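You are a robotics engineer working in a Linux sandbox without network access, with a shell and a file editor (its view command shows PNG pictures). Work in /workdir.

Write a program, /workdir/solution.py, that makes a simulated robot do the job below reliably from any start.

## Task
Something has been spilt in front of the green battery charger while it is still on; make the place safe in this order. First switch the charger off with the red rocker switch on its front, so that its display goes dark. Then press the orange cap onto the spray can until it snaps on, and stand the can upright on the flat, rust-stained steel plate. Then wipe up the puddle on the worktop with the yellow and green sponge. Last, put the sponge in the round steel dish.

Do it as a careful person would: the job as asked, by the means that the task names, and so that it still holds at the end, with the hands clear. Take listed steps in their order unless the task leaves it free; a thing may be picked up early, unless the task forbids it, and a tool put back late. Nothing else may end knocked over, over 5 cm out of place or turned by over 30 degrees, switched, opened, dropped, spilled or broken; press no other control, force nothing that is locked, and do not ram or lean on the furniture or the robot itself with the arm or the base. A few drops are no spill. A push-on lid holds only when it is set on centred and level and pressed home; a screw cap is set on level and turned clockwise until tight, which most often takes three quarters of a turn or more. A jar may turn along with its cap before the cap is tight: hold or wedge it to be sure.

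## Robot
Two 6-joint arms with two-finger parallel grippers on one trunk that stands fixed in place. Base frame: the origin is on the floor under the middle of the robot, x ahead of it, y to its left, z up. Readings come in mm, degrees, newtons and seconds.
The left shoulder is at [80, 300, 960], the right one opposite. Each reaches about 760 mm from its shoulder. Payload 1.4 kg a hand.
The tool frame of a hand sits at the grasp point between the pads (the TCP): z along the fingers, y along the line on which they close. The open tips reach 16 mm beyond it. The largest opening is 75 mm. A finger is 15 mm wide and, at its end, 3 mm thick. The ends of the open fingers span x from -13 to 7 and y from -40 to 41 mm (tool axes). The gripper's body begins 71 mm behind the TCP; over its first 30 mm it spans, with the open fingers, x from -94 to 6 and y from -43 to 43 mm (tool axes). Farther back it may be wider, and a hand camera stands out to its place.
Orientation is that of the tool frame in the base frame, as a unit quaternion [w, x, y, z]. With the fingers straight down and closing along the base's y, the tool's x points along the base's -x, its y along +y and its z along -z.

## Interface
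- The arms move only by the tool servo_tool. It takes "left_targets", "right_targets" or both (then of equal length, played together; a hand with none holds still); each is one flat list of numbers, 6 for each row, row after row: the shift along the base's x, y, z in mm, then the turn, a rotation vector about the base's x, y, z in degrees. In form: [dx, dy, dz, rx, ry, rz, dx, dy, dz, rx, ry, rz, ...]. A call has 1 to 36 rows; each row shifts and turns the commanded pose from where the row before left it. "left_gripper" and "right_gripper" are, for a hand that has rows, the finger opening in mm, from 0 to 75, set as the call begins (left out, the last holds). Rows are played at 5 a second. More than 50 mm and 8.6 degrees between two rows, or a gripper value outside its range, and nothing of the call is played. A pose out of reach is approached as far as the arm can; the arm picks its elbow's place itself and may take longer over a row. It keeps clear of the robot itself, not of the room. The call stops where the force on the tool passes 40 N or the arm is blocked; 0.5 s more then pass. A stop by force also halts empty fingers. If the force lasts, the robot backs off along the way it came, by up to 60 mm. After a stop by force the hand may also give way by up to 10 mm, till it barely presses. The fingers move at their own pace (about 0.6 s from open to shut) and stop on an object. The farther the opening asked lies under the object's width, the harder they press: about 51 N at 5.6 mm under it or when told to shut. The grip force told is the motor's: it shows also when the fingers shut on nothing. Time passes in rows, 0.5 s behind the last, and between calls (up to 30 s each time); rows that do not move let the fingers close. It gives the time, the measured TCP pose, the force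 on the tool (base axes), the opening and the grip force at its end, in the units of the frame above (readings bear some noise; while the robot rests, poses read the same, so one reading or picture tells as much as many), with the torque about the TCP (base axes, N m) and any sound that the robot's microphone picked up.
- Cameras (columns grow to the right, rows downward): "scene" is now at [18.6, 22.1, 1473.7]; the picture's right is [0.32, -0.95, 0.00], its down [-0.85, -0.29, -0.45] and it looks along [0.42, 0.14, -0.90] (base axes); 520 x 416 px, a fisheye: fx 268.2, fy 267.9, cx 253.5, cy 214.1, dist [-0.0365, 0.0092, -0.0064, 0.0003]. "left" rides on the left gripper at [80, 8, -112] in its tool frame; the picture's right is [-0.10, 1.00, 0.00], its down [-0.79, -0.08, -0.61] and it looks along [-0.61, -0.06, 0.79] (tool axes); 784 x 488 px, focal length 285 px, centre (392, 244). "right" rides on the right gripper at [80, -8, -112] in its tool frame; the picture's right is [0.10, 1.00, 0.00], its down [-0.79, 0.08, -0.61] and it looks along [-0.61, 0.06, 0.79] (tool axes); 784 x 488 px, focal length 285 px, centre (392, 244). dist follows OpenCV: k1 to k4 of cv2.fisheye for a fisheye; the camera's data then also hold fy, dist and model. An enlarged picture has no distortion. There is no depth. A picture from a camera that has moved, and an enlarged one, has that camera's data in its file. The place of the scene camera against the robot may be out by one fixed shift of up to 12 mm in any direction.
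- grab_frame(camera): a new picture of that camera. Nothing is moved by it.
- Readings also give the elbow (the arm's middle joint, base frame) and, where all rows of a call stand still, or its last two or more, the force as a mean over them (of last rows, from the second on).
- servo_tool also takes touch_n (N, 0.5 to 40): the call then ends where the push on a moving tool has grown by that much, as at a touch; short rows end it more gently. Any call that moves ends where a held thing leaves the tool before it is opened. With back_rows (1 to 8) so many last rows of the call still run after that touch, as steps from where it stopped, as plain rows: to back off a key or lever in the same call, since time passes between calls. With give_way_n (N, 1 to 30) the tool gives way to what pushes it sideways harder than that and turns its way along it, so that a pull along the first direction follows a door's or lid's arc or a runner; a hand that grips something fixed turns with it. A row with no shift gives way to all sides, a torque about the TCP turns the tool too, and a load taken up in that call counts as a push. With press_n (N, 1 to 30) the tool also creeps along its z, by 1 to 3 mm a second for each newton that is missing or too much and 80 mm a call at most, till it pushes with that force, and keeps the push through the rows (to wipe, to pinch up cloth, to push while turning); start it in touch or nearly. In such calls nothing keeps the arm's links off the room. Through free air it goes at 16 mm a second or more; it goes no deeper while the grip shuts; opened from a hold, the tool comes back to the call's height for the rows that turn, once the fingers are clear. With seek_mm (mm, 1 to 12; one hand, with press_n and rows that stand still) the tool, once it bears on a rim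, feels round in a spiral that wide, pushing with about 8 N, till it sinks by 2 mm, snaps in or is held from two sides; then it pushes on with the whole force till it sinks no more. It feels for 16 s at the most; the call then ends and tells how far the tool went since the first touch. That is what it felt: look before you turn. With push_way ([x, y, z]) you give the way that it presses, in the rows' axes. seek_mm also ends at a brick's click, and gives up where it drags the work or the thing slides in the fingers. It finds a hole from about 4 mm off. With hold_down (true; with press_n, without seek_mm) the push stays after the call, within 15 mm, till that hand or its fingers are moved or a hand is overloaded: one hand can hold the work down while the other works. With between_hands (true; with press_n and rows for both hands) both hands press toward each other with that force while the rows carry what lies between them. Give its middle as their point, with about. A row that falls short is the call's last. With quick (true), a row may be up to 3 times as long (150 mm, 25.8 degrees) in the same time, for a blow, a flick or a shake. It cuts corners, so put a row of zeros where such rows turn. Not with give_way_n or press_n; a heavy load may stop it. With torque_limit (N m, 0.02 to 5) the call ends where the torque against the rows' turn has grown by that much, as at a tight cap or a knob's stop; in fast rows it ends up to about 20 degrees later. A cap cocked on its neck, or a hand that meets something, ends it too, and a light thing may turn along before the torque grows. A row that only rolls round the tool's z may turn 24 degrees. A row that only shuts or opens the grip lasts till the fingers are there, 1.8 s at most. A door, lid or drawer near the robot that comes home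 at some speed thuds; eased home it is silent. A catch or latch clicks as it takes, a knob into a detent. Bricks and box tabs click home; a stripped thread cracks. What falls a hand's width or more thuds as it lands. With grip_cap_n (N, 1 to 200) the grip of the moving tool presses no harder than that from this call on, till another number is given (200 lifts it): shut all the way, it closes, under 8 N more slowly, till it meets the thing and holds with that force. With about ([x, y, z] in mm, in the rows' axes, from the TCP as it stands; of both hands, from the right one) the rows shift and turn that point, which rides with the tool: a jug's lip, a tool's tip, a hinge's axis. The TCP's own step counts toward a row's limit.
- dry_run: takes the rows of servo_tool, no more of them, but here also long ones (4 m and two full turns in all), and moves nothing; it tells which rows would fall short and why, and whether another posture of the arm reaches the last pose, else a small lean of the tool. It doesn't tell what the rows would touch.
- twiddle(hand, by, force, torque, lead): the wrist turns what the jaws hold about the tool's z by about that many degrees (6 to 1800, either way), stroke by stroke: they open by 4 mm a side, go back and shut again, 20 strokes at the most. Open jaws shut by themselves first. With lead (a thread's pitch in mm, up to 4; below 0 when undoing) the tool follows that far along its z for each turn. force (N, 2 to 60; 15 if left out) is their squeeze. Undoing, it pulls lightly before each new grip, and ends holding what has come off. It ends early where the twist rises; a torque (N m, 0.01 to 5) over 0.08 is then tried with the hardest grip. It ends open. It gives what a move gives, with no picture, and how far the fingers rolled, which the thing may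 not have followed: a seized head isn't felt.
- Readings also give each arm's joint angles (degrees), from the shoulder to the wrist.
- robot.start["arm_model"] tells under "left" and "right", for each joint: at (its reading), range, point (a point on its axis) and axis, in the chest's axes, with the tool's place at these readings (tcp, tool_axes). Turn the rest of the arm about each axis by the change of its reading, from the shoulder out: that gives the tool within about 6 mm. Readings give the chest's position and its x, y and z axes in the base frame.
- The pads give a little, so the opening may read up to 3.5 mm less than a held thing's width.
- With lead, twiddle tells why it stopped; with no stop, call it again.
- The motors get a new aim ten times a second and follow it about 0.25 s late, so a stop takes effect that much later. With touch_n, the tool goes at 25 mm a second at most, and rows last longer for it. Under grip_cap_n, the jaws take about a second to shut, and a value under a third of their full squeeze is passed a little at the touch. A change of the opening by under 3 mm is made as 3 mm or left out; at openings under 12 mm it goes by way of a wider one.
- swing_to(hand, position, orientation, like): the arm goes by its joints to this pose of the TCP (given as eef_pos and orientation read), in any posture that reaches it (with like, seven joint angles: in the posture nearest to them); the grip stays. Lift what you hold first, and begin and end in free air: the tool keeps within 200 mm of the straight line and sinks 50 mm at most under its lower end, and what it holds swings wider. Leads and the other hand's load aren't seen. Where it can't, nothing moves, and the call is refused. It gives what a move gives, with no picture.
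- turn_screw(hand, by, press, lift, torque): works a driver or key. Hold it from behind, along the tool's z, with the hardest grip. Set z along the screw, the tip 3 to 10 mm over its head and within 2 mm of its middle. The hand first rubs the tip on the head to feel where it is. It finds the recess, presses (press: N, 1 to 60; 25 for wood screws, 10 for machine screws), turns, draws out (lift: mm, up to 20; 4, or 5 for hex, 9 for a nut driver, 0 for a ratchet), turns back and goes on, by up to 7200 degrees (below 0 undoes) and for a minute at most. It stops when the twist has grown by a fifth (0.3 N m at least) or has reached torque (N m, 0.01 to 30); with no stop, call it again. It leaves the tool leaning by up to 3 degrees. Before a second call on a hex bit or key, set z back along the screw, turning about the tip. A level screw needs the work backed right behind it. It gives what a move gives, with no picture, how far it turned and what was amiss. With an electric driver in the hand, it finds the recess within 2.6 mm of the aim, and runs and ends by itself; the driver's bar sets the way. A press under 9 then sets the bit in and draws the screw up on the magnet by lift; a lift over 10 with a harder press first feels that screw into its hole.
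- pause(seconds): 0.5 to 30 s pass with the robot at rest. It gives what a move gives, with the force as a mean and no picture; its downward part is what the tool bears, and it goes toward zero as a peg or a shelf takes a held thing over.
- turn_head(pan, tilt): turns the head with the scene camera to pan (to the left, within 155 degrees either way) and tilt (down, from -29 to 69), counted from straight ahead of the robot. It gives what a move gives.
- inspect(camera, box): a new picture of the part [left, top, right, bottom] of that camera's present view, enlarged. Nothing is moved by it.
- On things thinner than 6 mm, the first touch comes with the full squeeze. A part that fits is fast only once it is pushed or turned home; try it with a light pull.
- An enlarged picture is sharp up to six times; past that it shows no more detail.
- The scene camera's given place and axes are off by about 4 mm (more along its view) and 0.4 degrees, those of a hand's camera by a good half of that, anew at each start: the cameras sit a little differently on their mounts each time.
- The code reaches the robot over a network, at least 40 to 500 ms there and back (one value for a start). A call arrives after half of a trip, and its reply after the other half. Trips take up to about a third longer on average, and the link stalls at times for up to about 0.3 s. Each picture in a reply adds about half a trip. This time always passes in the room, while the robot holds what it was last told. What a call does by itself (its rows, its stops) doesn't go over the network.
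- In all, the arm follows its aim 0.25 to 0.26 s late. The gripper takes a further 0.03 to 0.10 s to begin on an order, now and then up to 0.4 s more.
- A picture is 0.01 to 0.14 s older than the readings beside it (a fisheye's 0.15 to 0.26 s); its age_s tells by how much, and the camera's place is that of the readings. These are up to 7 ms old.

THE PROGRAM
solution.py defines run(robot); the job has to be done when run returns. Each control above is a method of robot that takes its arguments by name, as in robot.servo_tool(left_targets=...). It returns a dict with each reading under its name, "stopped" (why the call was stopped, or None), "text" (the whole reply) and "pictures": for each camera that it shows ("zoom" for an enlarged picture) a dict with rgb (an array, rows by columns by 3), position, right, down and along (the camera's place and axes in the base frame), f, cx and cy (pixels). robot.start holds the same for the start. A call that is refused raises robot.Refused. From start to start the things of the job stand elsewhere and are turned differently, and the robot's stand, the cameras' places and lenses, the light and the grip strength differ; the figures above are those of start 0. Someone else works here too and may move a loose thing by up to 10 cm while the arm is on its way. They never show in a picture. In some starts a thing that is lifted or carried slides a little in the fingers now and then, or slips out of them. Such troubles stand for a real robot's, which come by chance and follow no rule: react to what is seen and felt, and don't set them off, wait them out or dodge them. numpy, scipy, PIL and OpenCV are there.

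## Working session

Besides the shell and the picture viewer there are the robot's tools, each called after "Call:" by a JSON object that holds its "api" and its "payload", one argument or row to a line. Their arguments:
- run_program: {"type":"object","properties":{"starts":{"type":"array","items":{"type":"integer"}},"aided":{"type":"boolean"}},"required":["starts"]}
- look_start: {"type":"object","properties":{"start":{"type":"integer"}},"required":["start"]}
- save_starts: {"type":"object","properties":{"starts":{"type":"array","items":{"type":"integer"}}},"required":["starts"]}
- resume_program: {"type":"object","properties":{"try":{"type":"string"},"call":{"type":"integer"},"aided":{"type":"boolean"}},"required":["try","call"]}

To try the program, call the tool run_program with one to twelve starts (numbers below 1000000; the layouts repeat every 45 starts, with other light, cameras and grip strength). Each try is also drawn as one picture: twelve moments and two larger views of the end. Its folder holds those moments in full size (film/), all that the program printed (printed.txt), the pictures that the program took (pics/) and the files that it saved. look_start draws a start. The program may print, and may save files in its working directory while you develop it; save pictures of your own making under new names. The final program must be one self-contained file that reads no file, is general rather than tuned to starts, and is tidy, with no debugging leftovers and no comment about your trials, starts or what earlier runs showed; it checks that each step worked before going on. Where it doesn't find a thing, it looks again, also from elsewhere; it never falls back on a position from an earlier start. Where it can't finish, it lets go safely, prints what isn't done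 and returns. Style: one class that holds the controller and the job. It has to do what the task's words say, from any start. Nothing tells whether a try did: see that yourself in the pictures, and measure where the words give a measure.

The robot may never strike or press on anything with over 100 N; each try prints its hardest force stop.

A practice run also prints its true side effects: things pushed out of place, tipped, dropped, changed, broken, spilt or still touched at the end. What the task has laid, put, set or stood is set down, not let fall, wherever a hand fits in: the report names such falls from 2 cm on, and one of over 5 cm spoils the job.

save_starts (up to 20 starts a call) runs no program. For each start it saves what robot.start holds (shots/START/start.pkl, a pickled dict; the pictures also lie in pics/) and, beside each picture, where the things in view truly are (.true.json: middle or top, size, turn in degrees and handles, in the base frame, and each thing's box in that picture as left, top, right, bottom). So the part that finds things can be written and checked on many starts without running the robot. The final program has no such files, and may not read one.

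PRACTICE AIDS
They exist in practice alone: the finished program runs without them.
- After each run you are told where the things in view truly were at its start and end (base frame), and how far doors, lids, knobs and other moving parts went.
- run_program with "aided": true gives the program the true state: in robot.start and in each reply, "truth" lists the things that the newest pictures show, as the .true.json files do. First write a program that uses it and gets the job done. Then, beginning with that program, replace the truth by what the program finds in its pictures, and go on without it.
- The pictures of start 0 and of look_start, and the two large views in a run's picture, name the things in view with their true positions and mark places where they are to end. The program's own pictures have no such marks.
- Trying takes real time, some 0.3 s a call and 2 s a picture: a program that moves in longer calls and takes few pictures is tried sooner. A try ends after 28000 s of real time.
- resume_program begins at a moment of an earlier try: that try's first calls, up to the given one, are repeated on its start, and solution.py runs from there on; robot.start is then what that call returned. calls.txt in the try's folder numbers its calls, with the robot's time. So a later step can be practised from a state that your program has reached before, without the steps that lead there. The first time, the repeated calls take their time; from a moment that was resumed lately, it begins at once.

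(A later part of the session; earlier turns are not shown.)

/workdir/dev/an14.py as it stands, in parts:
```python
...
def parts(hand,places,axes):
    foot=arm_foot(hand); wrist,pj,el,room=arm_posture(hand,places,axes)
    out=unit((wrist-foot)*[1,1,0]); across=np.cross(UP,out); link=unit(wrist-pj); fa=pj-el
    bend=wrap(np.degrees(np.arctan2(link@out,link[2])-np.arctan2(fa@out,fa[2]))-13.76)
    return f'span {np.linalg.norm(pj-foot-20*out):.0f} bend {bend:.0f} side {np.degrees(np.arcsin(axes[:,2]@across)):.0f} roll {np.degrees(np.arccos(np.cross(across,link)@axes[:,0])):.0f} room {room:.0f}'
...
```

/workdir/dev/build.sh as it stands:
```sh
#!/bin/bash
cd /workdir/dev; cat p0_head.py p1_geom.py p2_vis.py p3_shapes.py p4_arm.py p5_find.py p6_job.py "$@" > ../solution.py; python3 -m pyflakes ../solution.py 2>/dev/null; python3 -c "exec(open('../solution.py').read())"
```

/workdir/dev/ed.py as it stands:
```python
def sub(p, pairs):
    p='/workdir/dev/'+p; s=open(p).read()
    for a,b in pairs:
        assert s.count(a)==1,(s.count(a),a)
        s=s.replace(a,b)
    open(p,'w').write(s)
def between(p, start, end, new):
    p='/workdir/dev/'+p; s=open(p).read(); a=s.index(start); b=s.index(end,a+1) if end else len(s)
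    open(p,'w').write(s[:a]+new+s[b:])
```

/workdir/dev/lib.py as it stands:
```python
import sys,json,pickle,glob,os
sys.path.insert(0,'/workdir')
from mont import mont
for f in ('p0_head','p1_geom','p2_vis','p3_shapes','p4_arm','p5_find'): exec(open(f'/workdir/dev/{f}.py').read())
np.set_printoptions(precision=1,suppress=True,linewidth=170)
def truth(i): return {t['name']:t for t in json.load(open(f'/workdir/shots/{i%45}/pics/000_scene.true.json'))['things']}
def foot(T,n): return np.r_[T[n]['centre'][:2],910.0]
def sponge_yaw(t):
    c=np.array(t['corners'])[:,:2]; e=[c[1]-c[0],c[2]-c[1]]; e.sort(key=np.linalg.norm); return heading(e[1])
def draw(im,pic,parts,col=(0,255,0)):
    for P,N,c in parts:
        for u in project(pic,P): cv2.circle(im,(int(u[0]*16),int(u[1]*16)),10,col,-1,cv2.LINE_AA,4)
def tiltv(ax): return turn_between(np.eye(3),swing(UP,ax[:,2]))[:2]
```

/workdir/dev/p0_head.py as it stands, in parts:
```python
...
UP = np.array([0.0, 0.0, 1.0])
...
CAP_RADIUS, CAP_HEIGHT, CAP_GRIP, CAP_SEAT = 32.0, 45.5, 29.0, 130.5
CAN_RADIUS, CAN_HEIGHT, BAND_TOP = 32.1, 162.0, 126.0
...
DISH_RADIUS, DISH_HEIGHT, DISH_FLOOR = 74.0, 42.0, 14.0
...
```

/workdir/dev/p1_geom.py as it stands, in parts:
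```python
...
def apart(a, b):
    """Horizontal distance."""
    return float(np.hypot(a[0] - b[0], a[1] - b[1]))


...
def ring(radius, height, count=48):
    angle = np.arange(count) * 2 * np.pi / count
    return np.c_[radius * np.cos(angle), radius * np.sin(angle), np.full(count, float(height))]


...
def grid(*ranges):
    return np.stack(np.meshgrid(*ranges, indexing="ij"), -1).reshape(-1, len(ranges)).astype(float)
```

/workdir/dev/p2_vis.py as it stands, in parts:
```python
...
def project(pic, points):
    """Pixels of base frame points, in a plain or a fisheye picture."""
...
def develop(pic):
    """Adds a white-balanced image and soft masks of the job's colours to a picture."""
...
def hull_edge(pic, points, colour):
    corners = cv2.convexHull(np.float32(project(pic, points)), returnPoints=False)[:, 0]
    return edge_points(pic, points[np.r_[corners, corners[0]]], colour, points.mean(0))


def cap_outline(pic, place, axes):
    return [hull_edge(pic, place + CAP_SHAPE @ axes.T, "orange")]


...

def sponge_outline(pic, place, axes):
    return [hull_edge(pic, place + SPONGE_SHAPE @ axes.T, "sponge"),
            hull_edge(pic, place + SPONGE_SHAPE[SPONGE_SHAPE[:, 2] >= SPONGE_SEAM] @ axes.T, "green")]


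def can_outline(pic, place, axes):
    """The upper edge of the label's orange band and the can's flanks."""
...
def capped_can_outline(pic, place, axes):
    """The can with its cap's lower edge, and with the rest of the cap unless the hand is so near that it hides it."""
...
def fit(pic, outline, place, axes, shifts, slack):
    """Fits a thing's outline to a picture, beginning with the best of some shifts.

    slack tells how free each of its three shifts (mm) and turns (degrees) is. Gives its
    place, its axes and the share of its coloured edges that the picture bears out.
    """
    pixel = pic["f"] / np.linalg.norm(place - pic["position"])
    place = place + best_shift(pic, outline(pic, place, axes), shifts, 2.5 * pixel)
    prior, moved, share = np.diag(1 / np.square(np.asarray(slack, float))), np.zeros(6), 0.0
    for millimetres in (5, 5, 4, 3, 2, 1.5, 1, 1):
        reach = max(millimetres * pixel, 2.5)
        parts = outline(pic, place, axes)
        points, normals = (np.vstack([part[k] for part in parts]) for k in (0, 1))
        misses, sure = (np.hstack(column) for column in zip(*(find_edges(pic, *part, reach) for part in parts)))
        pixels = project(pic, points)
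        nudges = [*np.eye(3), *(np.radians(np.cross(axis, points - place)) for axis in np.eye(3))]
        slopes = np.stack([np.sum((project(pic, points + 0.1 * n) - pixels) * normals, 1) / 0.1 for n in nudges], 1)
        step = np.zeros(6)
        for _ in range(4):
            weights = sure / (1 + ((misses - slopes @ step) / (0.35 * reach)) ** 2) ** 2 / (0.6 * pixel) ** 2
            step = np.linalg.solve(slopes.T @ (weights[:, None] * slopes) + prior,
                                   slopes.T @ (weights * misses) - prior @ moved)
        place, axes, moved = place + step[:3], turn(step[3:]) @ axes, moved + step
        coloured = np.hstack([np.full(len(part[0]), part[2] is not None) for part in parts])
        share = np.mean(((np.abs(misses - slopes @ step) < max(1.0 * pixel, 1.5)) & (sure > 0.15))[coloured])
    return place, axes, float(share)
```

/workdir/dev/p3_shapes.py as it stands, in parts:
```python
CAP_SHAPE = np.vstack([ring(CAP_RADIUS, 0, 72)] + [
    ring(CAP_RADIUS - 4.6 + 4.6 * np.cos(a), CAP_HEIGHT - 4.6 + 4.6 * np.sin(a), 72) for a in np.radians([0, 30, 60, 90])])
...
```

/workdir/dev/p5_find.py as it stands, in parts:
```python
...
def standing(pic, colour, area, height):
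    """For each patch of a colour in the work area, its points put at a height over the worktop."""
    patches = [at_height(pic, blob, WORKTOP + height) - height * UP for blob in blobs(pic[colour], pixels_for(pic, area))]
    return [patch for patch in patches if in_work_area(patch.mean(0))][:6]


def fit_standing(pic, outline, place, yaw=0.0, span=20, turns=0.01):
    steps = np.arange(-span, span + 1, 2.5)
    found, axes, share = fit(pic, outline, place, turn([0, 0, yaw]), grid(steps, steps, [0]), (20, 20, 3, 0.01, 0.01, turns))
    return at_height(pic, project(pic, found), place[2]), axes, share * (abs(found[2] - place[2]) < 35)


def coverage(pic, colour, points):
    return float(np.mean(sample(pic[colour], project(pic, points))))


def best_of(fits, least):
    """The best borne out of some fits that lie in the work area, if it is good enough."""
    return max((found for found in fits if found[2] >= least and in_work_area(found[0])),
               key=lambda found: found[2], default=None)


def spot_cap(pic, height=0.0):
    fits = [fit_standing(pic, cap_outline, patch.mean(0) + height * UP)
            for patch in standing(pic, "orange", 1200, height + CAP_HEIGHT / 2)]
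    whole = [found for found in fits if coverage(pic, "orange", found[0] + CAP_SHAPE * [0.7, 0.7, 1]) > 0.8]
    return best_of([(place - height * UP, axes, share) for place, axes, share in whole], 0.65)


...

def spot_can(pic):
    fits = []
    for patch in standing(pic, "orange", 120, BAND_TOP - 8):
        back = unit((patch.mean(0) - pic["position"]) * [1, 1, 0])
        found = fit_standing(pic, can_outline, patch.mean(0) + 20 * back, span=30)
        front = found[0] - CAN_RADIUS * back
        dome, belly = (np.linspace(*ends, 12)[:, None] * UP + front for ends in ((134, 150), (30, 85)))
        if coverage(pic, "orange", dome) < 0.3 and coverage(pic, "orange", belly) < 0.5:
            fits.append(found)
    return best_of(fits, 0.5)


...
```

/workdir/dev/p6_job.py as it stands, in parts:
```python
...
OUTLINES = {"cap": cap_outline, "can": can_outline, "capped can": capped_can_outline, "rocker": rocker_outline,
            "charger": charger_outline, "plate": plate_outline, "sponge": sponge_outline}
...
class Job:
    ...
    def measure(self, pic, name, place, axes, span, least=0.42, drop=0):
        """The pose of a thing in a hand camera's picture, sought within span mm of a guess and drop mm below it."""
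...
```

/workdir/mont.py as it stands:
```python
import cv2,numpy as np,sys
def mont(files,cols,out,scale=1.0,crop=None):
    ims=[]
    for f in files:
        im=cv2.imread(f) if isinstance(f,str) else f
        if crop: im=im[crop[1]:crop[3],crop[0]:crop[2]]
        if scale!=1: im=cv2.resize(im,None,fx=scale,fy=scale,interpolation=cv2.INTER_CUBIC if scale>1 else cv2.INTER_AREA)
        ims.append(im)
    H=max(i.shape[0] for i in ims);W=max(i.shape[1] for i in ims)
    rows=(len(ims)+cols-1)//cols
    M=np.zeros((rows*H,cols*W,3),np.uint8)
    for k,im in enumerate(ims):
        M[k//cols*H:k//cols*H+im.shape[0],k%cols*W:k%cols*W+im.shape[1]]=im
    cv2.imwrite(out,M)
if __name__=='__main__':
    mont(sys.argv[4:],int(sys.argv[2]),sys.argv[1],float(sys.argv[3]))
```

```bash
cd /workdir; python3 dev/sum.py 031 | sed 's/settles[^]]*\]//' | cut -c1-250; for s in 43 56 33; do echo == $s; awk '/check_held/{f=1} f' runs/031_start$s/log.txt | cut -c1-200 | head -$([ $s = 43 ] && echo 8 || echo 19); done; python3 mont.py v/m1.png 3 0.5 $(ls runs/031_start43/fit*_can.jpg | head -2) $(ls runs/031_start33/fit*_can.jpg | head -2) $(ls runs/031_start56/fit*_can.jpg | head -2)
```

```text
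3  ['fit17_cap:0.54', 'fit44_sponge:0.50'] press; click; snap; wet 1440; STOP row 1 (right hand): the held thing left the tool; the comma; wet None
12  ['fit13_cap:0.56', 'fit15_cap:0.47', 'fit17_cap:0.54', 'fit19_cap:0.56'] press; click; snap; wet 1384; wet None
17  ['fit17_cap:0.49', 'fit42_sponge:0.56'] press; click; snap; wet 1386; wet None
23  ['fit13_cap:0.57', 'fit15_cap:0.48', 'fit17_cap:0.46', 'fit19_cap:0.44'] press; click; snap; wet 1386; STOP row 2 (right hand): the held thing left the tool; the comma; STOP row 3 (right hand): the held thing left the tool; the comma; wet None
27  ['fit15_cap:0.58', 'fit17_cap:0.51'] press; click; snap; wet 1380; STOP row 1 (right hand): the held thing left the tool; the comma; STOP row 2 (right hand): the held thing left the tool; the comma; wet None
33  ['fit13_cap:0.57', 'fit16_can:0.21', 'fit24_cap:0.61', 'fit39_cappedcan:0.61'] press; click; cap_can ('the can is not where it was'); snap; stand_can ('the capped can is not to be seen'); stand_can ('the capped can is not to be seen'); stand_can 
35  ['fit14_cap:0.59', 'fit15_cap:0.52', 'fit17_cap:0.47', 'fit19_cap:0.52', 'fit46_cappedcan:0.61'] press; click; snap; wet 1306; wipe ('there is no room to wipe'); SHORTrow 7 (row 7: the arm is stretched; short by 5.0 mm and 0.0 degrees)']; wipe ('
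41  ['fit17_cap:0.56', 'fit28_cappedcan:0.60'] press; click; snap; wet 1405; STOP row 1 (right hand): the held thing left the tool; the comma; STOP row 1 (right hand): the held thing left the tool; the comma; wet None
43  ['fit12_cap:0.47', 'fit16_can:0.07', 'fit21_can:0.00', 'fit26_can:0.00', 'fit31_can:0.05', 'fit36_can:0.00'] press; click; cap_can ('the can is not where it was'); cap_can ('the can is not where it was'); cap_can ('the can is not where it was'); 
51  ['fit13_cap:0.55', 'fit15_cap:0.47', 'fit17_cap:0.48', 'fit19_cap:0.47', 'fit47_sponge:0.58'] press; click; snap; wet 1406; STOP row 3 (right hand): the held thing left the tool; the comma; wipe ('the fingers did not shut on the sponge'); wet Non
56  ['fit12_cap:0.56', 'fit15_cap:0.51', 'fit17_cap:0.54', 'fit22_cap:0.61', 'fit23_can:0.41', 'fit28_can:0.50', 'fit33_can:0.40', 'fit38_can:0.24'] press; click; cap_can ('the left hand does not get to its place'); cap_can ('the can is not where it 
63  ['fit17_cap:0.61', 'fit49_sponge:0.56'] press; click; snap; wet 1415; STOP row 1 (right hand): the held thing left the tool; the comma; wipe ('the fingers did not shut on the sponge'); STOP row 1 (right hand): the held thing left the tool; the co
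== 43
fit14_cap check_held/check_held d [0.2 -1.2 0.2] rot [0.1 -0.7 0.3] share 0.83
t87 snap_cap/travel n8 [-67.1 -6. 106.9] > [542.7 146.1 1063.1] op65 g53 SETTLE x1 w9 miss [-0.7 1.  8.2 -0.6 -1.  0.5] bias [4.8 0.5 0.6]
t89 snap_cap/travel n7 [-62.9 90.1 23.] > [480. 234. 1095.3] op65 g53 SETTLE x1 w9 miss [ 0.3 0.2 6. -0.3 -0.6 0.3] bias [4.8 0.5 0.6]
t91 snap_cap/travel n4 [-10.5 48.1 10.1] > [468.4 284.1 1103.5] op65 g53 SETTLE x1 w9 miss [ 1. -1.3 5.8 -0.4 -0.8 0.3] bias [4.8 0.5 0.6]
fit15_cap check_held/check_held d [-0.8 -0.3 -0.3] rot [0. 0.3 -0.] share 0.95
fit16_can snap_cap/align_cap d [5.3 0.8 -15.9] rot [1.5 -0.3 -0.1] share 0.07
TROUBLE cap_can RuntimeError('the can is not where it was')
STEP regroup
== 56
fit14_cap check_held/check_held d [0.9 -1.4 -3.1] rot [-0.7 5.5 -0.2] share 0.78
t78 snap_cap/travel n4 [-40.4 -11.3 34.6] > [513.1 82.3 995.4] op65 g50 SETTLE x1 w9 miss [ 0.9 -1.1 8.1 -0.4 -0.7 0.1] bias [ 1.3 -0. -0.9]
t80 snap_cap/travel n9 [-100.5 55.9 84.2] > [414.1 134.1 1083.9] op64 g48 SETTLE x1 w9 miss [-1.5 1.  4.4 -0.2 -0.6 0.2] bias [ 1.3 -0. -0.9]
t82 snap_cap/travel n7 [-12. 95.2 20.8] > [399.7 231.5 1105.] op64 g48 SETTLE x1 w9 miss [ 1. -0.6 4.8 -0.1 -0.5 -0.1] bias [ 1.3 -0. -0.9]
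fit15_cap check_held/check_held d [-1.7 2.2 2.3] rot [0.4 -3.2 -0.2] share 0.51
fit16_can snap_cap/align_cap d [14.6 2.8 -23.6] rot [1. -0.2 0.1] share 0.67 shift [-8.6 6. 11.3] skew [ 0.5 3.5 -0.1]
t86 cap_can/snap_cap n10 [73.9 -13.5 -22.8] > [462.3 215.7 1119.6] op64 g48
t87 cap_can/snap_cap n4 [-4.2 1.2 -10.7] > [462.2 215.3 1119.] op64 g48
t89 cap_can/snap_cap n4 [-4.2 1.3 -8.5] > [462.2 214.6 1117.7] op64 g49
t90 cap_can/snap_cap n5 [-4.4 1.1 -0.] > [457.9 215.4 1117.1] op64 g49 SETTLE x4 w5 miss [-0.4 1.2 -9.4 0.4 3.9 0. ] bias [-11.8  4.8 -20. ]
fit17_cap check_held/check_held d [-0.2 0.1 1.2] rot [-1.2 -1.9 -0.3] share 0.54
fit18_can snap_cap/align_cap d [-8.1 -0.7 1.8] rot [-0.1 0. -0.3] share 0.65 shift [-0.5 6.6 9.5] skew [ 0.6 3.5 -0.1]
t93 cap_can/snap_cap n7 [36.4 -10.9 0.9] > [505.9 205.9 1117.9] op64 g48
t95 cap_can/snap_cap n5 [-3.1 -0.1 -0.] > [502.5 206.8 1117.6] op64 g48
t96 cap_can/snap_cap n5 [0. -0.5 -0.] > [502.5 206.3 1117.5] op64 g48
t98 cap_can/snap_cap n5 [-0.1 -0.5 0.] > [488.5 208.7 1090.1] op64 g48 SETTLE x4 w3 miss [13.9 -2.9 16.5 -1.4 -2.1 0.3] bias [-2.5 0.7 -5.2]
TROUBLE cap_can RuntimeError('the left hand does not get to its place')
STEP regroup
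t101 park/travel n4 [-7.2 -3.6 69.7] > [480.1 207.3 1157.3] op64 g48 SETTLE x1 w9 miss [ 2.2 -1.8 6.4 -0.8 -1.2 -0.3] bias [-2.5 0.7 -5.2]
== 33
fit14_cap check_held/check_held d [0.1 -0.2 0.5] rot [-0.1 -0.7 -0.1] share 0.67
t74 snap_cap/travel n11 [-36.6 115. 142.6] > [483.7 262.2 1105.3] op65 g53 SETTLE x1 w9 miss [-1. -1.2 1.7 0.3 -0. -0.3] bias [ 1.2 0.4 -4.7]
fit15_cap check_held/check_held d [-0.8 0.2 -0.1] rot [0.8 -0.2 0.1] share 0.69
fit16_can snap_cap/align_cap d [-4.3 -9.3 -13.4] rot [-0.5 -0.4 0.] share 0.21
TROUBLE cap_can RuntimeError('the can is not where it was')
STEP regroup
t79 park/travel n13 [-241.5 256.8 -1.8] > [237.6 518.2 1108.3] op65 g52 SETTLE x1 w9 miss [ 2.4 1.8 1.7 0. -0.2 0. ] bias [ 1.2 0.4 -4.7]
t81 regroup/grip n5 [0. 0. 0.] > [236.3 -521.6 1112.9] op75 g0
STEP cap_can
SURVEY sc19 426.0 charger [725.5 253.7] -1; can [581.7 250.8] -0; plate [542.2 380.2] 0; sponge [500.1 -329.] 94; dish [630. -283.] 0;
t90 snap_cap/travel n20 [261. -259.6 6.7] > [483.5 260.8 1105.4] op65 g53 SETTLE x1 w9 miss [ 0.2 -0.4 1.8 0.2 -0.2 0.2] bias [ 1.2 0.4 -4.7]
fit20_cap check_held/check_held d [-1.3 -0.3 0.1] rot [-1.2 1.9 -0.2] share 0.72
fit21_can snap_cap/align_cap d [-25.5 -10. -9.4] rot [1.3 0.1 0.] share 0.95 shift [25.5 11.8 8.8] skew [-1.3 -0.1 0. ]
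t92 cap_can/snap_cap n6 [26.3 -15.6 -8.6] > [539.9 254.2 1104.] op65 g53 SETTLE x1 w5 miss [-1.1 0.8 3.2 0.3 -0.3 0.6] bias [ 1.2 0.4 -4.7]
fit22_cap check_held/check_held d [0.4 0.2 0.2] rot [0.4 -0.2 -0.1] share 0.69
fit23_can snap_cap/align_cap d [2.5 2.1 0.9] rot [0.3 0. 0.3] share 0.97 shift [22.9 10.  7.9] skew [-1.6 -0.1 -0. ]
t95 cap_can/snap_cap n8 [47.5 -0.2 1.1] > [584.7 251.8 1101.9] op65 g53
t97 cap_can/snap_cap n5 [-1.4 -1.9 4.6] > [584. 250.9 1106.6] op65 g53 SETTLE x2 w3 miss [-0.7 -0.2 0.4 -0.2 -0.3 0.1] bias [-0.1 -0.6 -0.1]
t98 cap_can/snap_cap n4 [-0.1 -0.3 -22.6] > [583.5 250.5 1084.7] op65 g53 SETTLE x1 w2 miss [-0.2 0.2 -0.2 0.2 -0.  0.3] bias [-0.1 -0.6 -0.1]
```

View /workdir/v/m1.png

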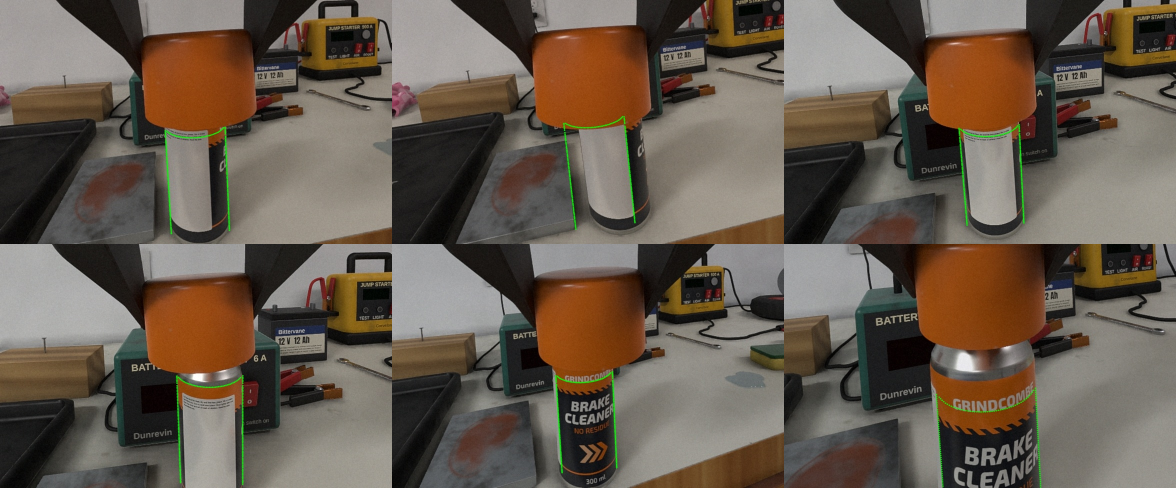

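```bash
cd /workdir; cat runs/028*/log.txt runs/031*/log.txt | grep -o "_can snap.*share [0-9.]*" | awk '{print $NF}' | sort -n | tr '\n' ' '; echo; for s in 63 35; do echo == $s; awk '/STEP wipe/{f=1} f' runs/031_start$s/log.txt | cut -c1-190 | grep -v "park\|regroup" | head -$([ $s = 63 ] && echo 42 || echo 38); done; grep SURVEY runs/031_start33/log.txt | sed -n 5,7p
```

```text
0.00 0.00 0.00 0.02 0.03 0.05 0.05 0.07 0.10 0.15 0.21 0.24 0.40 0.41 0.50 0.65 0.67 0.77 0.80 0.81 0.83 0.86 0.87 0.89 0.91 0.92 0.92 0.92 0.93 0.94 0.94 0.95 0.95 0.95 0.97 0.97 0.97 0.97 0.97 0.98 0.98 0.98 0.98 0.98 0.98 0.98 0.98 0.98 0.98 0.98 0.98 0.99 0.99 1.00 1.00 1.00 1.00 1.00 1.00 1.00 1.00 1.00 1.00 1.00 1.00 1.00 1.00 1.00 1.00 1.00 1.00 1.00 1.00 1.00 1.00 1.00 1.00 1.00 1.00 1.00 
== 63
STEP wipe
SURVEY sc47 422.0 charger [716.3 188.2] -1; plate [542.6 317.6] 2; sponge [599.1 -270.7] 85; dish [588. -427.] 0;
WET sc48 (1415, array([516. , -173.5]), array([574.5, -103.]))
t182 grasp_sponge/grip n5 [0. 0. 0.] > [239.4 -522.7 1110.9] op75 g0
t187 grasp_sponge/travel n16 [343.4 245. -108.2] > [582.4 -278.3 1008.1] op75 g0 SETTLE x1 w9 miss [ 3.  0.1 -2.6 -0.5 -0.4 -0.5] bias [0. 0. 0.]
fit49_sponge grasp_sponge/sight d [-17.7 9.2 0.7] rot [-0.7 1.4 0.1] share 0.56 shift [ 15.4 -10.4 -0.9] skew [ 0.7 -1.4 0. ]
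t189 take_sponge/grasp_sponge n6 [-2.3 -18.4 -36.3] > [597.8 -303.8 968.4] op75 g0 SETTLE x1 w4 miss [ 0.4 -0. -3.1 -0.3 0.2 -0.4] bias [0. 0. 0.]
fit50_sponge grasp_sponge/sight d [0.5 -2.7 -0.3] rot [-0.1 -0.3 -0.4] share 0.85 shift [15.1 -7.9 -0.6] skew [ 0.8 -1.1 -0. ]
t191 take_sponge/grasp_sponge n4 [-0. -2.5 -0.2] > [596.6 -304. 967.8] op75 g0
t193 take_sponge/grasp_sponge n4 [1.2 1. -2.2] > [597.5 -303.7 965.2] op75 g0 SETTLE x2 w1.8 miss [ 0.4 -0.1 0.2 -0.1 0.2 0.1] bias [ 1.2 0.1 -2.2]
fit51_sponge grasp_sponge/sight d [-0.3 1.9 0.2] rot [-0.1 -0. 0.1] share 0.85 shift [15.5 -9.9 -0.9] skew [ 0.9 -1.1 -0. ]
t195 take_sponge/grasp_sponge n5 [-0.4 3.3 -29.1] > [598.4 -304.1 940.5] op75 g0
STOP stopped in row 1 (right hand): the held thing left the tool; the comma
t196 take_up/grip n5 [0. 0. 0.] > [602.5 -307.8 944.2] op30 g3
TROUBLE wipe RuntimeError('the fingers did not shut on the sponge')
STEP wipe
SURVEY sc54 422.0 charger [716.3 188.2] -1; plate [542.6 317.6] 2; sponge [605.3 -268.5] 75; dish [588. -427.] 0;
t215 grasp_sponge/grip n5 [0. 0. 0.] > [222.7 -510.1 1113.2] op75 g0
t220 grasp_sponge/travel n17 [364.3 228.3 -92.7] > [585.1 -280.4 1026.4] op75 g0 SETTLE x1 w9 miss [ 2.2 -2. -7.3 0.3 1. -0.2] bias [1.5 1.4 6.7]
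fit55_sponge grasp_sponge/sight d [-15.8 9. -0.8] rot [-1. 0.8 -0.1] share 1.00 shift [ 14.1 -11.  0.3] skew [ 1. -0.8 0. ]
t223 take_sponge/grasp_sponge n7 [0.7 25.2 -45.4] > [601.4 -263.9 972.8] op75 g0
t224 take_sponge/grasp_sponge n4 [0.4 -5.8 -1.9] > [603.1 -267.4 971.2] op75 g0 SETTLE x2 w4 miss [-1.4 -0.4 -0.5 0.2 0.4 -0.2] bias [ 1.8 -2.1 4.8]
fit56_sponge grasp_sponge/sight d [0.4 -3.2 -0.1] rot [-0.1 -0.1 -0.4] share 1.00 shift [13.8 -7.9 0.4] skew [ 1.1 -0.7 -0. ]
t226 take_sponge/grasp_sponge n4 [0.2 -3.9 -0.2] > [602. -269.2 968.4] op75 g0
t227 take_sponge/grasp_sponge n5 [-0.3 2.1 2.] > [600.8 -267. 970.5] op75 g0 SETTLE x2 w1.8 miss [ 0.9 -0.8 0.2 -0. -0.2 0.2] bias [ 1.6 -0.8 6.8]
fit57_sponge grasp_sponge/sight d [-0.2 2. 0.2] rot [-0. -0. 0.2] share 1.00 shift [ 14. -10.  0.2] skew [ 1.1 -0.7 -0. ]
t230 take_sponge/grasp_sponge n5 [-0.2 2.9 -27.7] > [603.1 -268.3 945.2] op75 g0
STOP stopped in row 1 (right hand): the held thing left the tool; the comma
STOP stopped in row 1 (right hand): the held thing left the tool; the comma
t232 take_up/grip n5 [0. 0. 0.] > [604.4 -267.9 949.2] op31 g1
TROUBLE wipe RuntimeError('the right arm was stopped (stopped in row 1 (right hand): the held thing left the tool; the commanded pose is now the measured one)')
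STEP wipe
SURVEY sc60 422.0 charger [716.3 188.2] -1; plate [542.6 317.6] 2; sponge [627.7 -277.3] 69; dish [588. -427.] 0;
t252 grasp_sponge/grip n5 [0. 0. 0.] > [227. -513.5 1115.4] op75 g0
t256 grasp_sponge/travel n17 [394.7 248.8 -103.4] > [620.5 -267.4 1015.5] op75 g0 SETTLE x1 w9 miss [ 0.7 3.7 -7.3 -0.1 1.  0.5] bias [ 1.6 -0.8 6.8]
fit61_sponge grasp_sponge/sight d [-15.6 9.5 -1.1] rot [-1. 1. -0.4] share 0.65 shift [ 13.6 -11.3  1.3] skew [ 1. -1. 0.]
t259 take_sponge/grasp_sponge n7 [8.3 21.1 -44.9] > [643.7 -254. 970.3] op75 g0
t261 take_sponge/grasp_sponge n4 [-0.6 1.4 -6.5] > [643.8 -251.6 964.4] op75 g0 SETTLE x2 w4 miss [-0.9 -0.9 -1.4 0.2 0.2 -0.1] bias [0.9 0.5 0.3]
fit62_sponge grasp_sponge/sight d [-0. -0.1 -0.7] rot [0.3 -0.2 0.2] share 0.87 shift [ 13.8 -11.  1.8] skew [ 0.7 -0.9 0. ]
t262 take_sponge/grasp_sponge n4 [-0.4 -0.6 1.6] > [642.9 -251.6 960.1] op75 g0
t264 take_sponge/grasp_sponge n5 [-0. -1.4 2.5] > [643.2 -251.3 961.7] op75 g0 SETTLE x2 w1.8 miss [-0.3 -1.2 1.3 0.1 -0.2 -0.2] bias [ 0.9 -0.3 2.9]
fit63_sponge grasp_sponge/sight d [0.1 -1.7 0.2] rot [0. 0. -0.2] share 0.89 shift [13.8 -9.2 1.6] skew [ 0.7 -0.9 0. ]
== 35
STEP wipe
SURVEY sc52 500.0 sponge [534.5 -128.] 98; charger [779.3 277.1] 0; capped can [624.7 413.9] -0; plate [606.7 401.5] -0; dish [579. -281.5] 0;
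WET sc53 (1306, array([591., -70.]), array([646.5, -1.]))
t178 grasp_sponge/grip n5 [0. 0. 0.] > [235.3 -524.5 1111.5] op75 g0
t184 grasp_sponge/travel n22 [287.2 374.9 -95.8] > [523.7 -154.2 1018.7] op75 g0 SETTLE x1 w9 miss [ 6.3 4.6 -0.7 0.7 -0.3 0.2] bias [0. 0. 0.]
fit54_sponge grasp_sponge/sight d [7. -1.1 1.8] rot [-0.8 1.1 -0.1] share 0.99 shift [-9.1 -0.3 -2.5] skew [ 0.8 -1.1 0. ]
t186 take_sponge/grasp_sponge n6 [12.7 18. -44.2] > [527.6 -131.1 962.4] op75 g0
t188 take_sponge/grasp_sponge n5 [5.1 0.7 6.4] > [532.2 -129.6 968.9] op75 g0 SETTLE x2 w4 miss [ 0.6 -0.8 -0.  0. -0.3 -0.2] bias [4.7 0.6 5.8]
fit55_sponge grasp_sponge/sight d [0.9 -1.9 0.5] rot [0.3 0.2 -0.] share 1.00 shift [-10.2  1.9 -3.1] skew [ 0.5 -1.3 0. ]
t189 take_sponge/grasp_sponge n4 [1.7 -3.6 0.6] > [533.4 -130.1 972.7] op75 g0
t190 take_sponge/grasp_sponge n4 [-0.6 -0.8 -3.8] > [532.9 -129.8 968.6] op75 g0 SETTLE x2 w1.8 miss [-0.1 -0.6 0.2 -0.1 0.1 -0.1] bias [4.1 0.3 2.3]
fit56_sponge grasp_sponge/sight d [0.2 -0.3 -0.] rot [-0.1 0. -0.1] share 1.00 shift [-10.4  2.1 -3.1] skew [ 0.6 -1.3 0. ]
t192 take_sponge/grasp_sponge n5 [0.3 -1. -28.3] > [532.1 -130.4 936.6] op75 g0
t194 take_up/grip n5 [0. 0. 0.] > [533.1 -131.3 941.8] op32 g7
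t196 take_sponge/grasp_sponge n3 [-0.7 -1.1 18.] > [531.8 -132.8 965.6] op32 g6
t201 wipe/take_sponge n25 [35.2 6. -1.5] > [567.9 -128.4 956.3] op32 g6 SETTLE x1 w4 miss [ 0.5 0.  0.5 -0.3 -0.3 0.1] bias [4.1 0.3 2.3]
t203 take_sponge/set_down n4 [0. -0.1 -5.] > [566.7 -128.9 947.4] op32 g7
t204 take_sponge/set_down n5 [1.6 0.4 4.] > [568.7 -128.7 955.9] op32 g7
t206 take_sponge/set_down n4 [-0.2 0.3 -3.7] > [568.6 -128.5 951.9] op32 g7 SETTLE x3 w3.5 miss [-0.2 0.1 -0.1 0.1 0. -0.1] bias [5.4 1.1 2.6]
t212 set_down/press n26 [0.1 -0.1 -9.9] > [569.4 -128.8 943.5] op32 g7
t213 release/grip n5 [0. 0. 0.] > [568.7 -129.1 942.7] op75 g0
t215 set_down/release n5 [-0.5 -0.8 47.2] > [568.1 -129.5 996.] op75 g0
SURVEY sc60 500.0 sponge [575.6 -131.7] 38; charger [778.9 276.9] 0; capped can [624.6 413.9] -0; plate [606.7 401.5] -0; dish [579. -281.5] 0;
t225 grasp_sponge/grip n5 [0. 0. 0.] > [240.7 -519.5 1113.8] op75 g0
t230 grasp_sponge/travel n19 [328.5 384. -107.3] > [567.4 -137.7 1010.3] op75 g0 SETTLE x1 w9 miss [ 0.8 0.2 -3.1 0.1 0.7 -0.2] bias [5.4 1.1 2.6]
fit61_sponge grasp_sponge/sight d [-1.9 3.6 -2.] rot [-0.1 0. -0.4] share 0.83 shift [-8.6 -1.8 -1.1] skew [ 0.7 -1.3 0. ]
t233 take_sponge/grasp_sponge n6 [17.2 17. -45.2] > [587.2 -123.3 965.8] op75 g0
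t234 take_sponge/grasp_sponge n4 [-0.5 0.1 -4.2] > [587.8 -123.6 962.8] op75 g0 SETTLE x2 w4 miss [-1.1 0.4 -1.6 0.  0.1 -0. ] bias [ 5.  1.2 -1.6]
fit62_sponge grasp_sponge/sight d [-0.6 -0.1 -0.7] rot [0.1 0. -0.1] share 0.99 shift [-8. -1.5 -0.4] skew [ 0.6 -1.3 0. ]
t236 take_sponge/grasp_sponge n4 [-0.6 -0.1 -0.1] > [587.9 -123. 963.] op75 g0
t237 take_sponge/grasp_sponge n4 [-1.1 -0.2 -1.7] > [585.8 -123.1 953.5] op75 g0
t239 take_sponge/grasp_sponge n5 [0.8 -0.1 6.9] > [586.4 -123.1 958.4] op75 g0
t240 take_sponge/grasp_sponge n5 [0.3 -0. 2.5] > [586.4 -123.2 962.3] op75 g0 SETTLE x4 w1.8 miss [ 0.3 0.1 -1.1 -0.  0.  0.1] bias [4.9 1. 6.1]
fit63_sponge grasp_sponge/sight d [0.5 -0.1 1.1] rot [0.1 -0.1 -0.] share 1.00 shift [-8.3 -1.3 -1.5] skew [ 0.5 -1.2 0. ]
t242 take_sponge/grasp_sponge n5 [0.3 -0.3 -27.4] > [586.4 -122.5 935.1] op75 g0
t244 take_up/grip n5 [0. 0. 0.] > [587.8 -121.8 941.2] op32 g7
t245 take_sponge/grasp_sponge n3 [0.8 1.3 31.8] > [586.7 -121.7 958.2] op32 g7
TROUBLE wipe RuntimeError('there is no room to wipe')
SURVEY sc31 426.0 charger [725.4 253.8] -0; capped can [579.5 250.8] 0; plate [542.2 380.3] 0; sponge [500.1 -329.] 94; dish [630. -283.] 0;
SURVEY sc48 426.0 charger [716.2 248.] 0; plate [539.9 380.9] 0; sponge [496.3 -325.9] 94; dish [633. -284.5] 0;
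SURVEY sc57 426.0 charger [716.8 248.4] -0; plate [539.6 381.2] 1; sponge [496.5 -326.] 94; dish [633. -284.5] 0;
```

```bash
cd /workdir; cat > dev/an20.py <<'E'
exec(open('dev/lib.py').read())
ims=[]
for k in ('sc41','sc44','sc47'):
    pic=develop(pickle.load(open(f'runs/031_start33/{k}.pkl','rb'))); im=pic['rgb'][...,::-1].copy()
    for patch in standing(pic,"orange",1200,CAP_SEAT+CAP_HEIGHT/2):
        f=fit_standing(pic,cap_outline,patch.mean(0)+CAP_SEAT*UP); draw(im,pic,cap_outline(pic,f[0],f[1]))
        print(k,patch.mean(0),f[0],round(f[2],2),round(coverage(pic,"orange",f[0]+CAP_SHAPE*[0.7,0.7,1]),2))
    u=project(pic,[540,380,1020]).astype(int); ims.append(cv2.resize(im[max(u[1]-110,0):u[1]+110,max(u[0]-130,0):u[0]+130],(390,330)))
for s in (12,17,27):
    f=sorted(glob.glob(f'runs/031_start{s}/held*.pkl'))[-1]
    pic,place,axes,things,c=pickle.load(open(f,'rb')); im=pic['rgb'][...,::-1].copy(); draw(im,pic,sponge_outline(pic,place,axes))
    for u in project(pic,things['dish'][0]+ring(74,42,200)): cv2.circle(im,(int(u[0]),int(u[1])),1,(0,0,255),-1)
    ims.append(cv2.resize(im[::-1,::-1],(390,243))); print(c)
mont(ims,3,'v/m1.png')
E
python3 dev/an20.py
```

```text
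sc41 [549.7 386.8 910. ] [ 543.7  381.8 1040.5] 0.62 0.97
sc44 [546.7 385.8 910. ] [ 541.1  382.2 1040.5] 0.6 0.97
sc47 [546.1 384.8 910. ] [ 541.9  379.8 1040.5] 0.58 0.98
stow_sponge/check_held
stow_sponge/check_held
stow_sponge/check_held
```

View /workdir/v/m1.png

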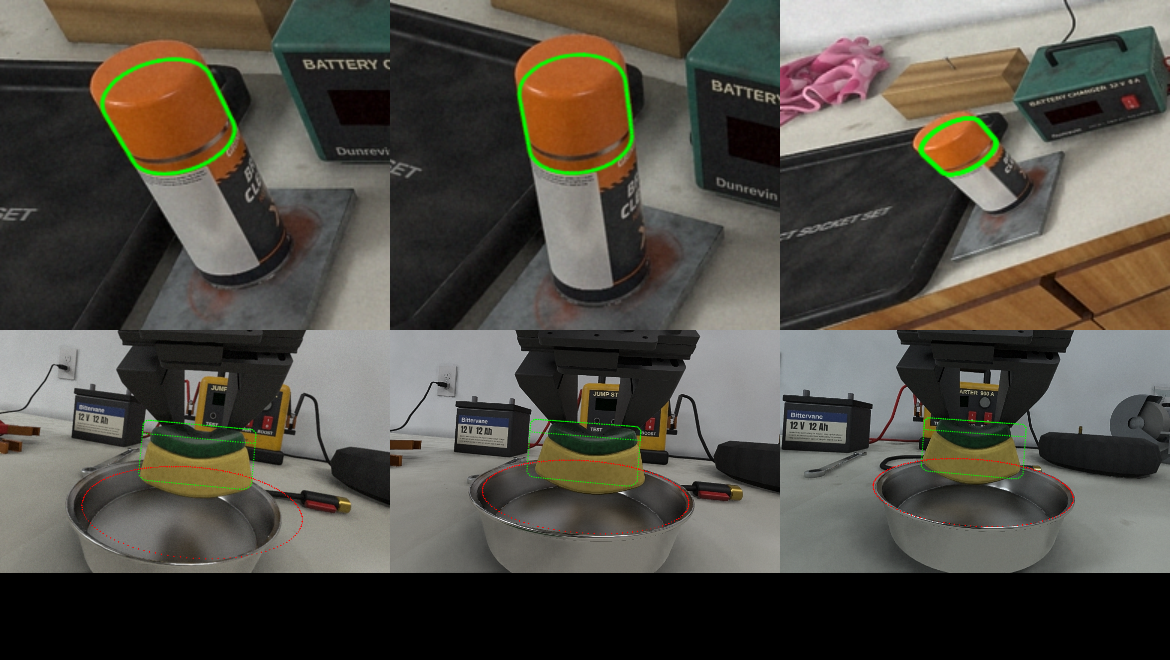

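```bash
cd /workdir; python3 - <<'E'
exec(open('dev/ed.py').read())
between('p5_find.py','def spot_cap(','def spot_can(','''def spot_cap(pic, outline=cap_outline, height=0.0):
    fits = [fit_standing(pic, outline, patch.mean(0)) for patch in standing(pic, "orange", 1200, height + CAP_HEIGHT / 2)]
    return best_of([found for found in fits if coverage(pic, "orange", found[0] + height * UP + 0.9 * CAP_SHAPE) > 0.8], 0.6)


def spot_capped_can(pic):
    return spot_cap(pic, capped_can_outline, CAP_SEAT)


''')
sub('p2_vis.py',[('''def sponge_outline''','''def dish_outline(pic, place, axes):
    return [hull_edge(pic, place + ring(DISH_RADIUS + 1, DISH_HEIGHT, 72) @ axes.T, None)]


def sponge_outline'''),
('''part[2] is not None) for part in parts])''','''part[2] is not None or len(parts) == 1) for part in parts])''')])
E
cat > dev/an21.py <<'E'
exec(open('dev/lib.py').read())
# capped can / cap detectors on saved scene pictures, by phase
for d in sorted(sum((glob.glob(f'runs/{r}_start*') for r in sys.argv[1:]),[])):
    L=open(d+'/log.txt').read().split('\n'); out=[]; snapped=False; n=0
    for l in L:
        if l.endswith('snap'): snapped=True
        if l.startswith('SURVEY'):
            k=int(l.split()[1][2:]); n+=1
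            if n in (1,4,6) or n>7: continue
            best={}
            for j in (k-2,k-1):
                pic=develop(pickle.load(open(f'{d}/sc{j:02d}.pkl','rb')))
                for name,f in (('cap',spot_cap),('cc',spot_capped_can)):
                    r=f(pic)
                    if r and (name not in best or r[2]>best[name][2]): best[name]=r
            old=re.search(r'capped can (\[[^\]]*\])',l)
            out.append(('S' if snapped else '-')+' '.join(f'{n}{r[2]:.2f}'+(str((r[0][:2]-[float(x) for x in old[1][1:-1].split()]).round().astype(int)).replace(' ','',1) if n=='cc' and old else '') for n,r in best.items()))
    print(d[5:],' | '.join(out))
E
python3 dev/an21.py 028 031
```

```text
028_start12 -cap1.00 | Scc0.63[-1-1] | Scap1.00 | Scap1.00
028_start13 -cap1.00 | Scc0.61[00] | Scc0.63[-1-1] | Scc0.63[-1-1]
028_start14 -cap1.00 | Scc0.61[-3-1] | Scc0.66[-4-2] | Scc0.66
028_start15 -cap1.00 | Scc0.67[-1 0] | S | S
028_start16 -cap1.00 | Scc0.63[-1-1] | Scc0.65[-3-2] | Scc0.66[-3-2]
028_start17 -cap1.00 | S | S | S
028_start18 -cap1.00 | Scc0.61[-2-1] | Scc0.62[-4-2] | Scc0.61
028_start19 -cap1.00 | Scc0.60[-2-1] | Scc0.63[-4-2] | Scc0.64
028_start20 -cap1.00 | Scc0.60[-4-2] | S | Scc0.61
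028_start21 -cap1.00 | Scc0.62[-3-1] | Scc0.61[12 8] | Scc0.61
028_start22 -cap1.00 | S | S | S
028_start23 -cap1.00 | - | - | -
031_start12 -cap1.00 | Scc0.63[-1-1] | Scc0.61[-4-3] | Scc0.61[-4-3]
031_start17 -cap1.00 | S | S | S
031_start23 -cap1.00 | Scc0.62[-1 0] | Scc0.62[-3-2] | Scc0.61[-3-2]
031_start27 -cap1.00 | Scc0.61[-2-1] | Scc0.63[-4-2] | Scc0.63
031_start3 -cap1.00 | S | Scc0.62[-6-4] | Scc0.62
031_start33 -cap1.00 | - | Scc0.62[-4-2] | S
031_start35 -cap1.00 | S | Scc0.66[-1-1] | Scc0.67[-1-1]
031_start41 -cap1.00 | Scc0.60[-4-2] | Scc0.61[-4-3] | S
031_start43 -cap1.00 | - | - | -
031_start51 -cap0.92 | S | Scc0.61[-5-2] | Scc0.62
031_start56 -cap1.00 | - | - | -
031_start63 -cap1.00 | Scc0.63[-1 0] | S | S
```

```bash
cd /workdir; cat > dev/an22.py <<'E'
exec(open('dev/lib.py').read()); exec(open('dev/p6_job.py').read())
OUTLINES['dish']=dish_outline
class J(Job):
    def __init__(s): pass
_fit=fit
def fit(*a):
    global last
    last=_fit(*a); return last
ims=[]; r=np.random.default_rng(0)
for f in sorted(sum((glob.glob(f'runs/{k}_start*/held*.pkl') for k in sys.argv[1:]),[])):
    pic,place,axes,things,c=pickle.load(open(f,'rb'))
    if 'stow' not in c: continue
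    pic=develop(pic); out=[]
    for e in ([0,0,0],[20,15,0],[-20,-20,0],[15,-22,0],[-15,22,0],[0,90,0],[80,0,0]):
        try: J().measure(pic,'dish',things['dish'][0]+e,np.eye(3),36)
        except RuntimeError: pass
        out.append(f'{(last[0]-things["dish"][0]).round().astype(int)} {last[2]:.2f}')
        if not any(e):
            im=pic['rgb'][...,::-1].copy(); draw(im,pic,dish_outline(pic,*last[:2])); ims.append(cv2.resize(im[::-1,::-1],(390,243)))
    print(f[9:17],*out)
mont(ims[:9],3,'v/m1.png')
E
python3 dev/an22.py 031
```

```text
start12/ [14  3 34] 0.49 [11  4 34] 0.49 [-21  -6  38] 0.43 [ 6  5 35] 0.48 [ 6  5 35] 0.52 [ 4 50 31] 0.32 [57 -9 46] 0.51
start17/ [ 18 -21  29] 0.37 [79  1 19] 0.37 [-6 -1  9] 0.64 [-6  2  3] 0.76 [37 17  2] 0.43 [-4 46 27] 0.40 [ 97 -25  16] 0.46
start23/ [-25  18  42] 0.49 [ 8  2 44] 0.47 [ -5 -29  23] 0.54 [ 25 -49  19] 0.44 [-23  17  42] 0.47 [ 39 113  21] 0.47 [ 78 -36  42] 0.54
start27/ [ -4 -25  42] 0.59 [ 4 -2 -1] 0.77 [ 4 -2 -1] 0.77 [  7 -42  41] 0.61 [ 7 -1  0] 0.69 [30 77 17] 0.50 [ 99 -10  21] 0.30
start3/h [ 28 -25  13] 0.45 [ 48 -18  30] 0.51 [ 29 -25  12] 0.46 [ 23 -26  14] 0.38 [-24 -13  48] 0.47 [-11  44  37] 0.45 [ 58 -37  29] 0.49
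start41/ [16 -5 28] 0.51 [ 16 -11  44] 0.39 [ 6  1 -3] 0.53 [77 -8  8] 0.44 [-23   2  50] 0.49 [ 7 51 41] 0.32 [107 -30  33] 0.38
start51/ [-1 -4  0] 0.62 [-1 -4  0] 0.61 [ 5 -8 -2] 0.44 [ 55 -11   0] 0.41 [ 5 -8 -2] 0.44 [-1 53 48] 0.26 [109 -19   6] 0.58
```

```bash
cd /workdir; python3 - <<'E'
exec(open('dev/ed.py').read())
between('p2_vis.py','def capped_can_outline','def best_shift','''def capped_can_outline(pic, place, axes):
    """The can with its cap's lower edge, seen from near, and with the cap's top and sides, seen from afar."""
    (points, normals, colour), *parts = can_outline(pic, place, axes)
    if apart(pic["position"], place) < 330:
        parts += [(points, normals, colour), (points + (CAP_SEAT - BAND_TOP) * axes[:, 2], -normals, colour)]
    if apart(pic["position"], place) > 218:
        points, normals, colour = cap_outline(pic, place + CAP_SEAT * axes[:, 2], axes)[0]
        upper = (points - place) @ axes[:, 2] > CAP_SEAT + 2
        parts.append((points[upper], normals[upper], colour))
    return parts


''')
E
python3 dev/an21.py 028 031; python3 - <<'E'
exec(open('dev/lib.py').read())
N={'cap':'lid','can':'brake cleaner can','sponge':'sponge','dish':'steel parts dish','plate':'steel plate'}
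for f in sorted(glob.glob('runs/0[23]*_start*/log.txt')):
    i=int(f.split('start')[1].split('/')[0]); T=truth(i); L=[l for l in open(f) if l.startswith('SURVEY')]
    if not L: continue
    D={n:np.array([float(x),float(y)])-T[N[n]]['centre'][:2] for n,x,y in re.findall(r'(capped can|can|cap|plate|sponge|dish) \[\s*([-\d.]+)\s+([-\d.]+)\s*\]',L[0]) if n in N}
    m=np.median(list(D.values()),0)
    bad={n:(d-m).round() for n,d in D.items() if np.linalg.norm(d-m)>14}
    if bad: print(f[5:17],m,bad)
E
```

```text
028_start12 -cap1.00 | Scc0.98[-2-1] | Scap1.00 | Scap1.00
028_start13 -cap1.00 | Scc1.00[00] | Scc1.00[-2-1] | Scc1.00[-2-1]
028_start14 -cap1.00 | Scc0.98[-3-1] | Scc0.99[-5-3] | Scc1.00
028_start15 -cap1.00 | Scc1.00[-2-1] | Scc1.00[-5-3] | Scc1.00[-5-3]
028_start16 -cap1.00 | Scc0.98[-1-1] | Scc1.00[-5-3] | Scc1.00[-5-3]
028_start17 -cap1.00 | Scc1.00[-3-1] | Scc1.00[-5-4] | Scc1.00[-5-4]
028_start18 -cap1.00 | Scc1.00[-2-1] | Scc1.00[-5-3] | Scc1.00
028_start19 -cap1.00 | Scc1.00[-2-1] | Scc1.00[-4-2] | Scc1.00
028_start20 -cap1.00 | Scc0.98[-4-2] | Scc0.66[73] | Scc0.67
028_start21 -cap1.00 | Scc1.00[-3-1] | Scc1.00[12 7] | Scc1.00
028_start22 -cap1.00 | Scc1.00[-2-1] | Scc1.00[-5-4] | Scc1.00[-5-4]
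028_start23 -cap1.00 | - | - | -
031_start12 -cap1.00 | Scc0.98[-2-1] | Scc1.00[-5-4] | Scc1.00[-5-4]
031_start17 -cap1.00 | Scc1.00[-3-1] | Scc1.00[-5-5] | Scc1.00[-6-5]
031_start23 -cap1.00 | Scc0.98[-1-1] | Scc1.00[-4-3] | Scc1.00[-4-3]
031_start27 -cap1.00 | Scc1.00[-3-1] | Scc1.00[-5-3] | Scc1.00
031_start3 -cap1.00 | Scc1.00[-5-2] | Scc1.00[-7-5] | Scc1.00
031_start33 -cap1.00 | - | Scc1.00[-5-2] | Scc1.00
031_start35 -cap1.00 | Scc0.98[-3-1] | Scc1.00[-2-1] | Scc1.00[-2-1]
031_start41 -cap1.00 | Scc1.00[-4-2] | Scc1.00[-6-4] | Scc1.00
031_start43 -cap1.00 | - | - | -
031_start51 -cap0.92 | Scc0.99[-2-1] | Scc1.00[-5-3] | Scc1.00
031_start56 -cap1.00 | - | - | -
031_start63 -cap1.00 | Scc1.00[-4-1] | Scc1.00[-6-4] | Scc0.99
```

```bash
cd /workdir; cat > dev/an22.py <<'E'
exec(open('dev/lib.py').read())
ims=[]
for f in sorted(sum((glob.glob(f'runs/{k}_start*/held*.pkl') for k in sys.argv[1:]),[])):
    pic,place,axes,things,c=pickle.load(open(f,'rb'))
    if 'stow' not in c: continue
    pic=develop(pic); out=[]
    for e in ([0,0,0],[20,15,0],[-20,-20,0],[15,-22,0],[-15,22,0],[0,90,0],[80,0,0]):
        last=fit(pic,dish_outline,things['dish'][0]+e,np.eye(3),grid(np.arange(-36,37,2),np.arange(-36,37,2),[-4,0,4]),(20,20,3,1,1,.01))
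        out.append(f'{(last[0]-things["dish"][0]).round().astype(int)} {last[2]:.2f}')
        if not any(e):
            im=pic['rgb'][...,::-1].copy(); draw(im,pic,dish_outline(pic,*last[:2])); ims.append(cv2.resize(im[::-1,::-1],(390,243)))
    print(f[9:17],*out)
mont(ims[:9],3,'v/m1.png')
E
python3 dev/an22.py 031
```

```text
start12/ [2 6 2] 0.57 [51 -6  2] 0.33 [2 6 2] 0.58 [50 -7  4] 0.34 [ 8 12 -2] 0.72 [34 51 -4] 0.21 [47 -5  3] 0.30
start17/ [-6  2  3] 0.78 [-6  2  3] 0.75 [-6  2  3] 0.80 [ 45 -17   0] 0.41 [-6  2  3] 0.80 [ 40 129   3] 0.35 [ 43 -18   1] 0.45
start23/ [-1  5  1] 0.73 [0 5 1] 0.71 [0 5 1] 0.71 [0 5 1] 0.73 [0 5 1] 0.74 [ 42 137   4] 0.28 [66 -2 -1] 0.45
start27/ [ 4 -2 -1] 0.76 [ 4 -2 -1] 0.76 [ 4 -2 -1] 0.77 [ 4 -2 -1] 0.76 [ 4 -2 -1] 0.77 [30 63 -4] 0.28 [60 21 -3] 0.38
start3/h [1 3 4] 0.71 [1 3 4] 0.70 [2 3 4] 0.71 [2 3 4] 0.67 [1 4 4] 0.72 [37 98  5] 0.19 [ 82 -48   6] 0.31
start41/ [ 5  1 -3] 0.44 [3 3 0] 0.50 [ 5  1 -3] 0.44 [3 3 0] 0.51 [3 3 0] 0.53 [36 58 -5] 0.12 [101  -5  -1] 0.48
start51/ [ 0 -4  0] 0.55 [ 52 -12   1] 0.41 [-1 -4  0] 0.62 [ 49 -10   5] 0.46 [ 0 -5  0] 0.57 [39 53  4] 0.19 [113 -18   4] 0.61
```

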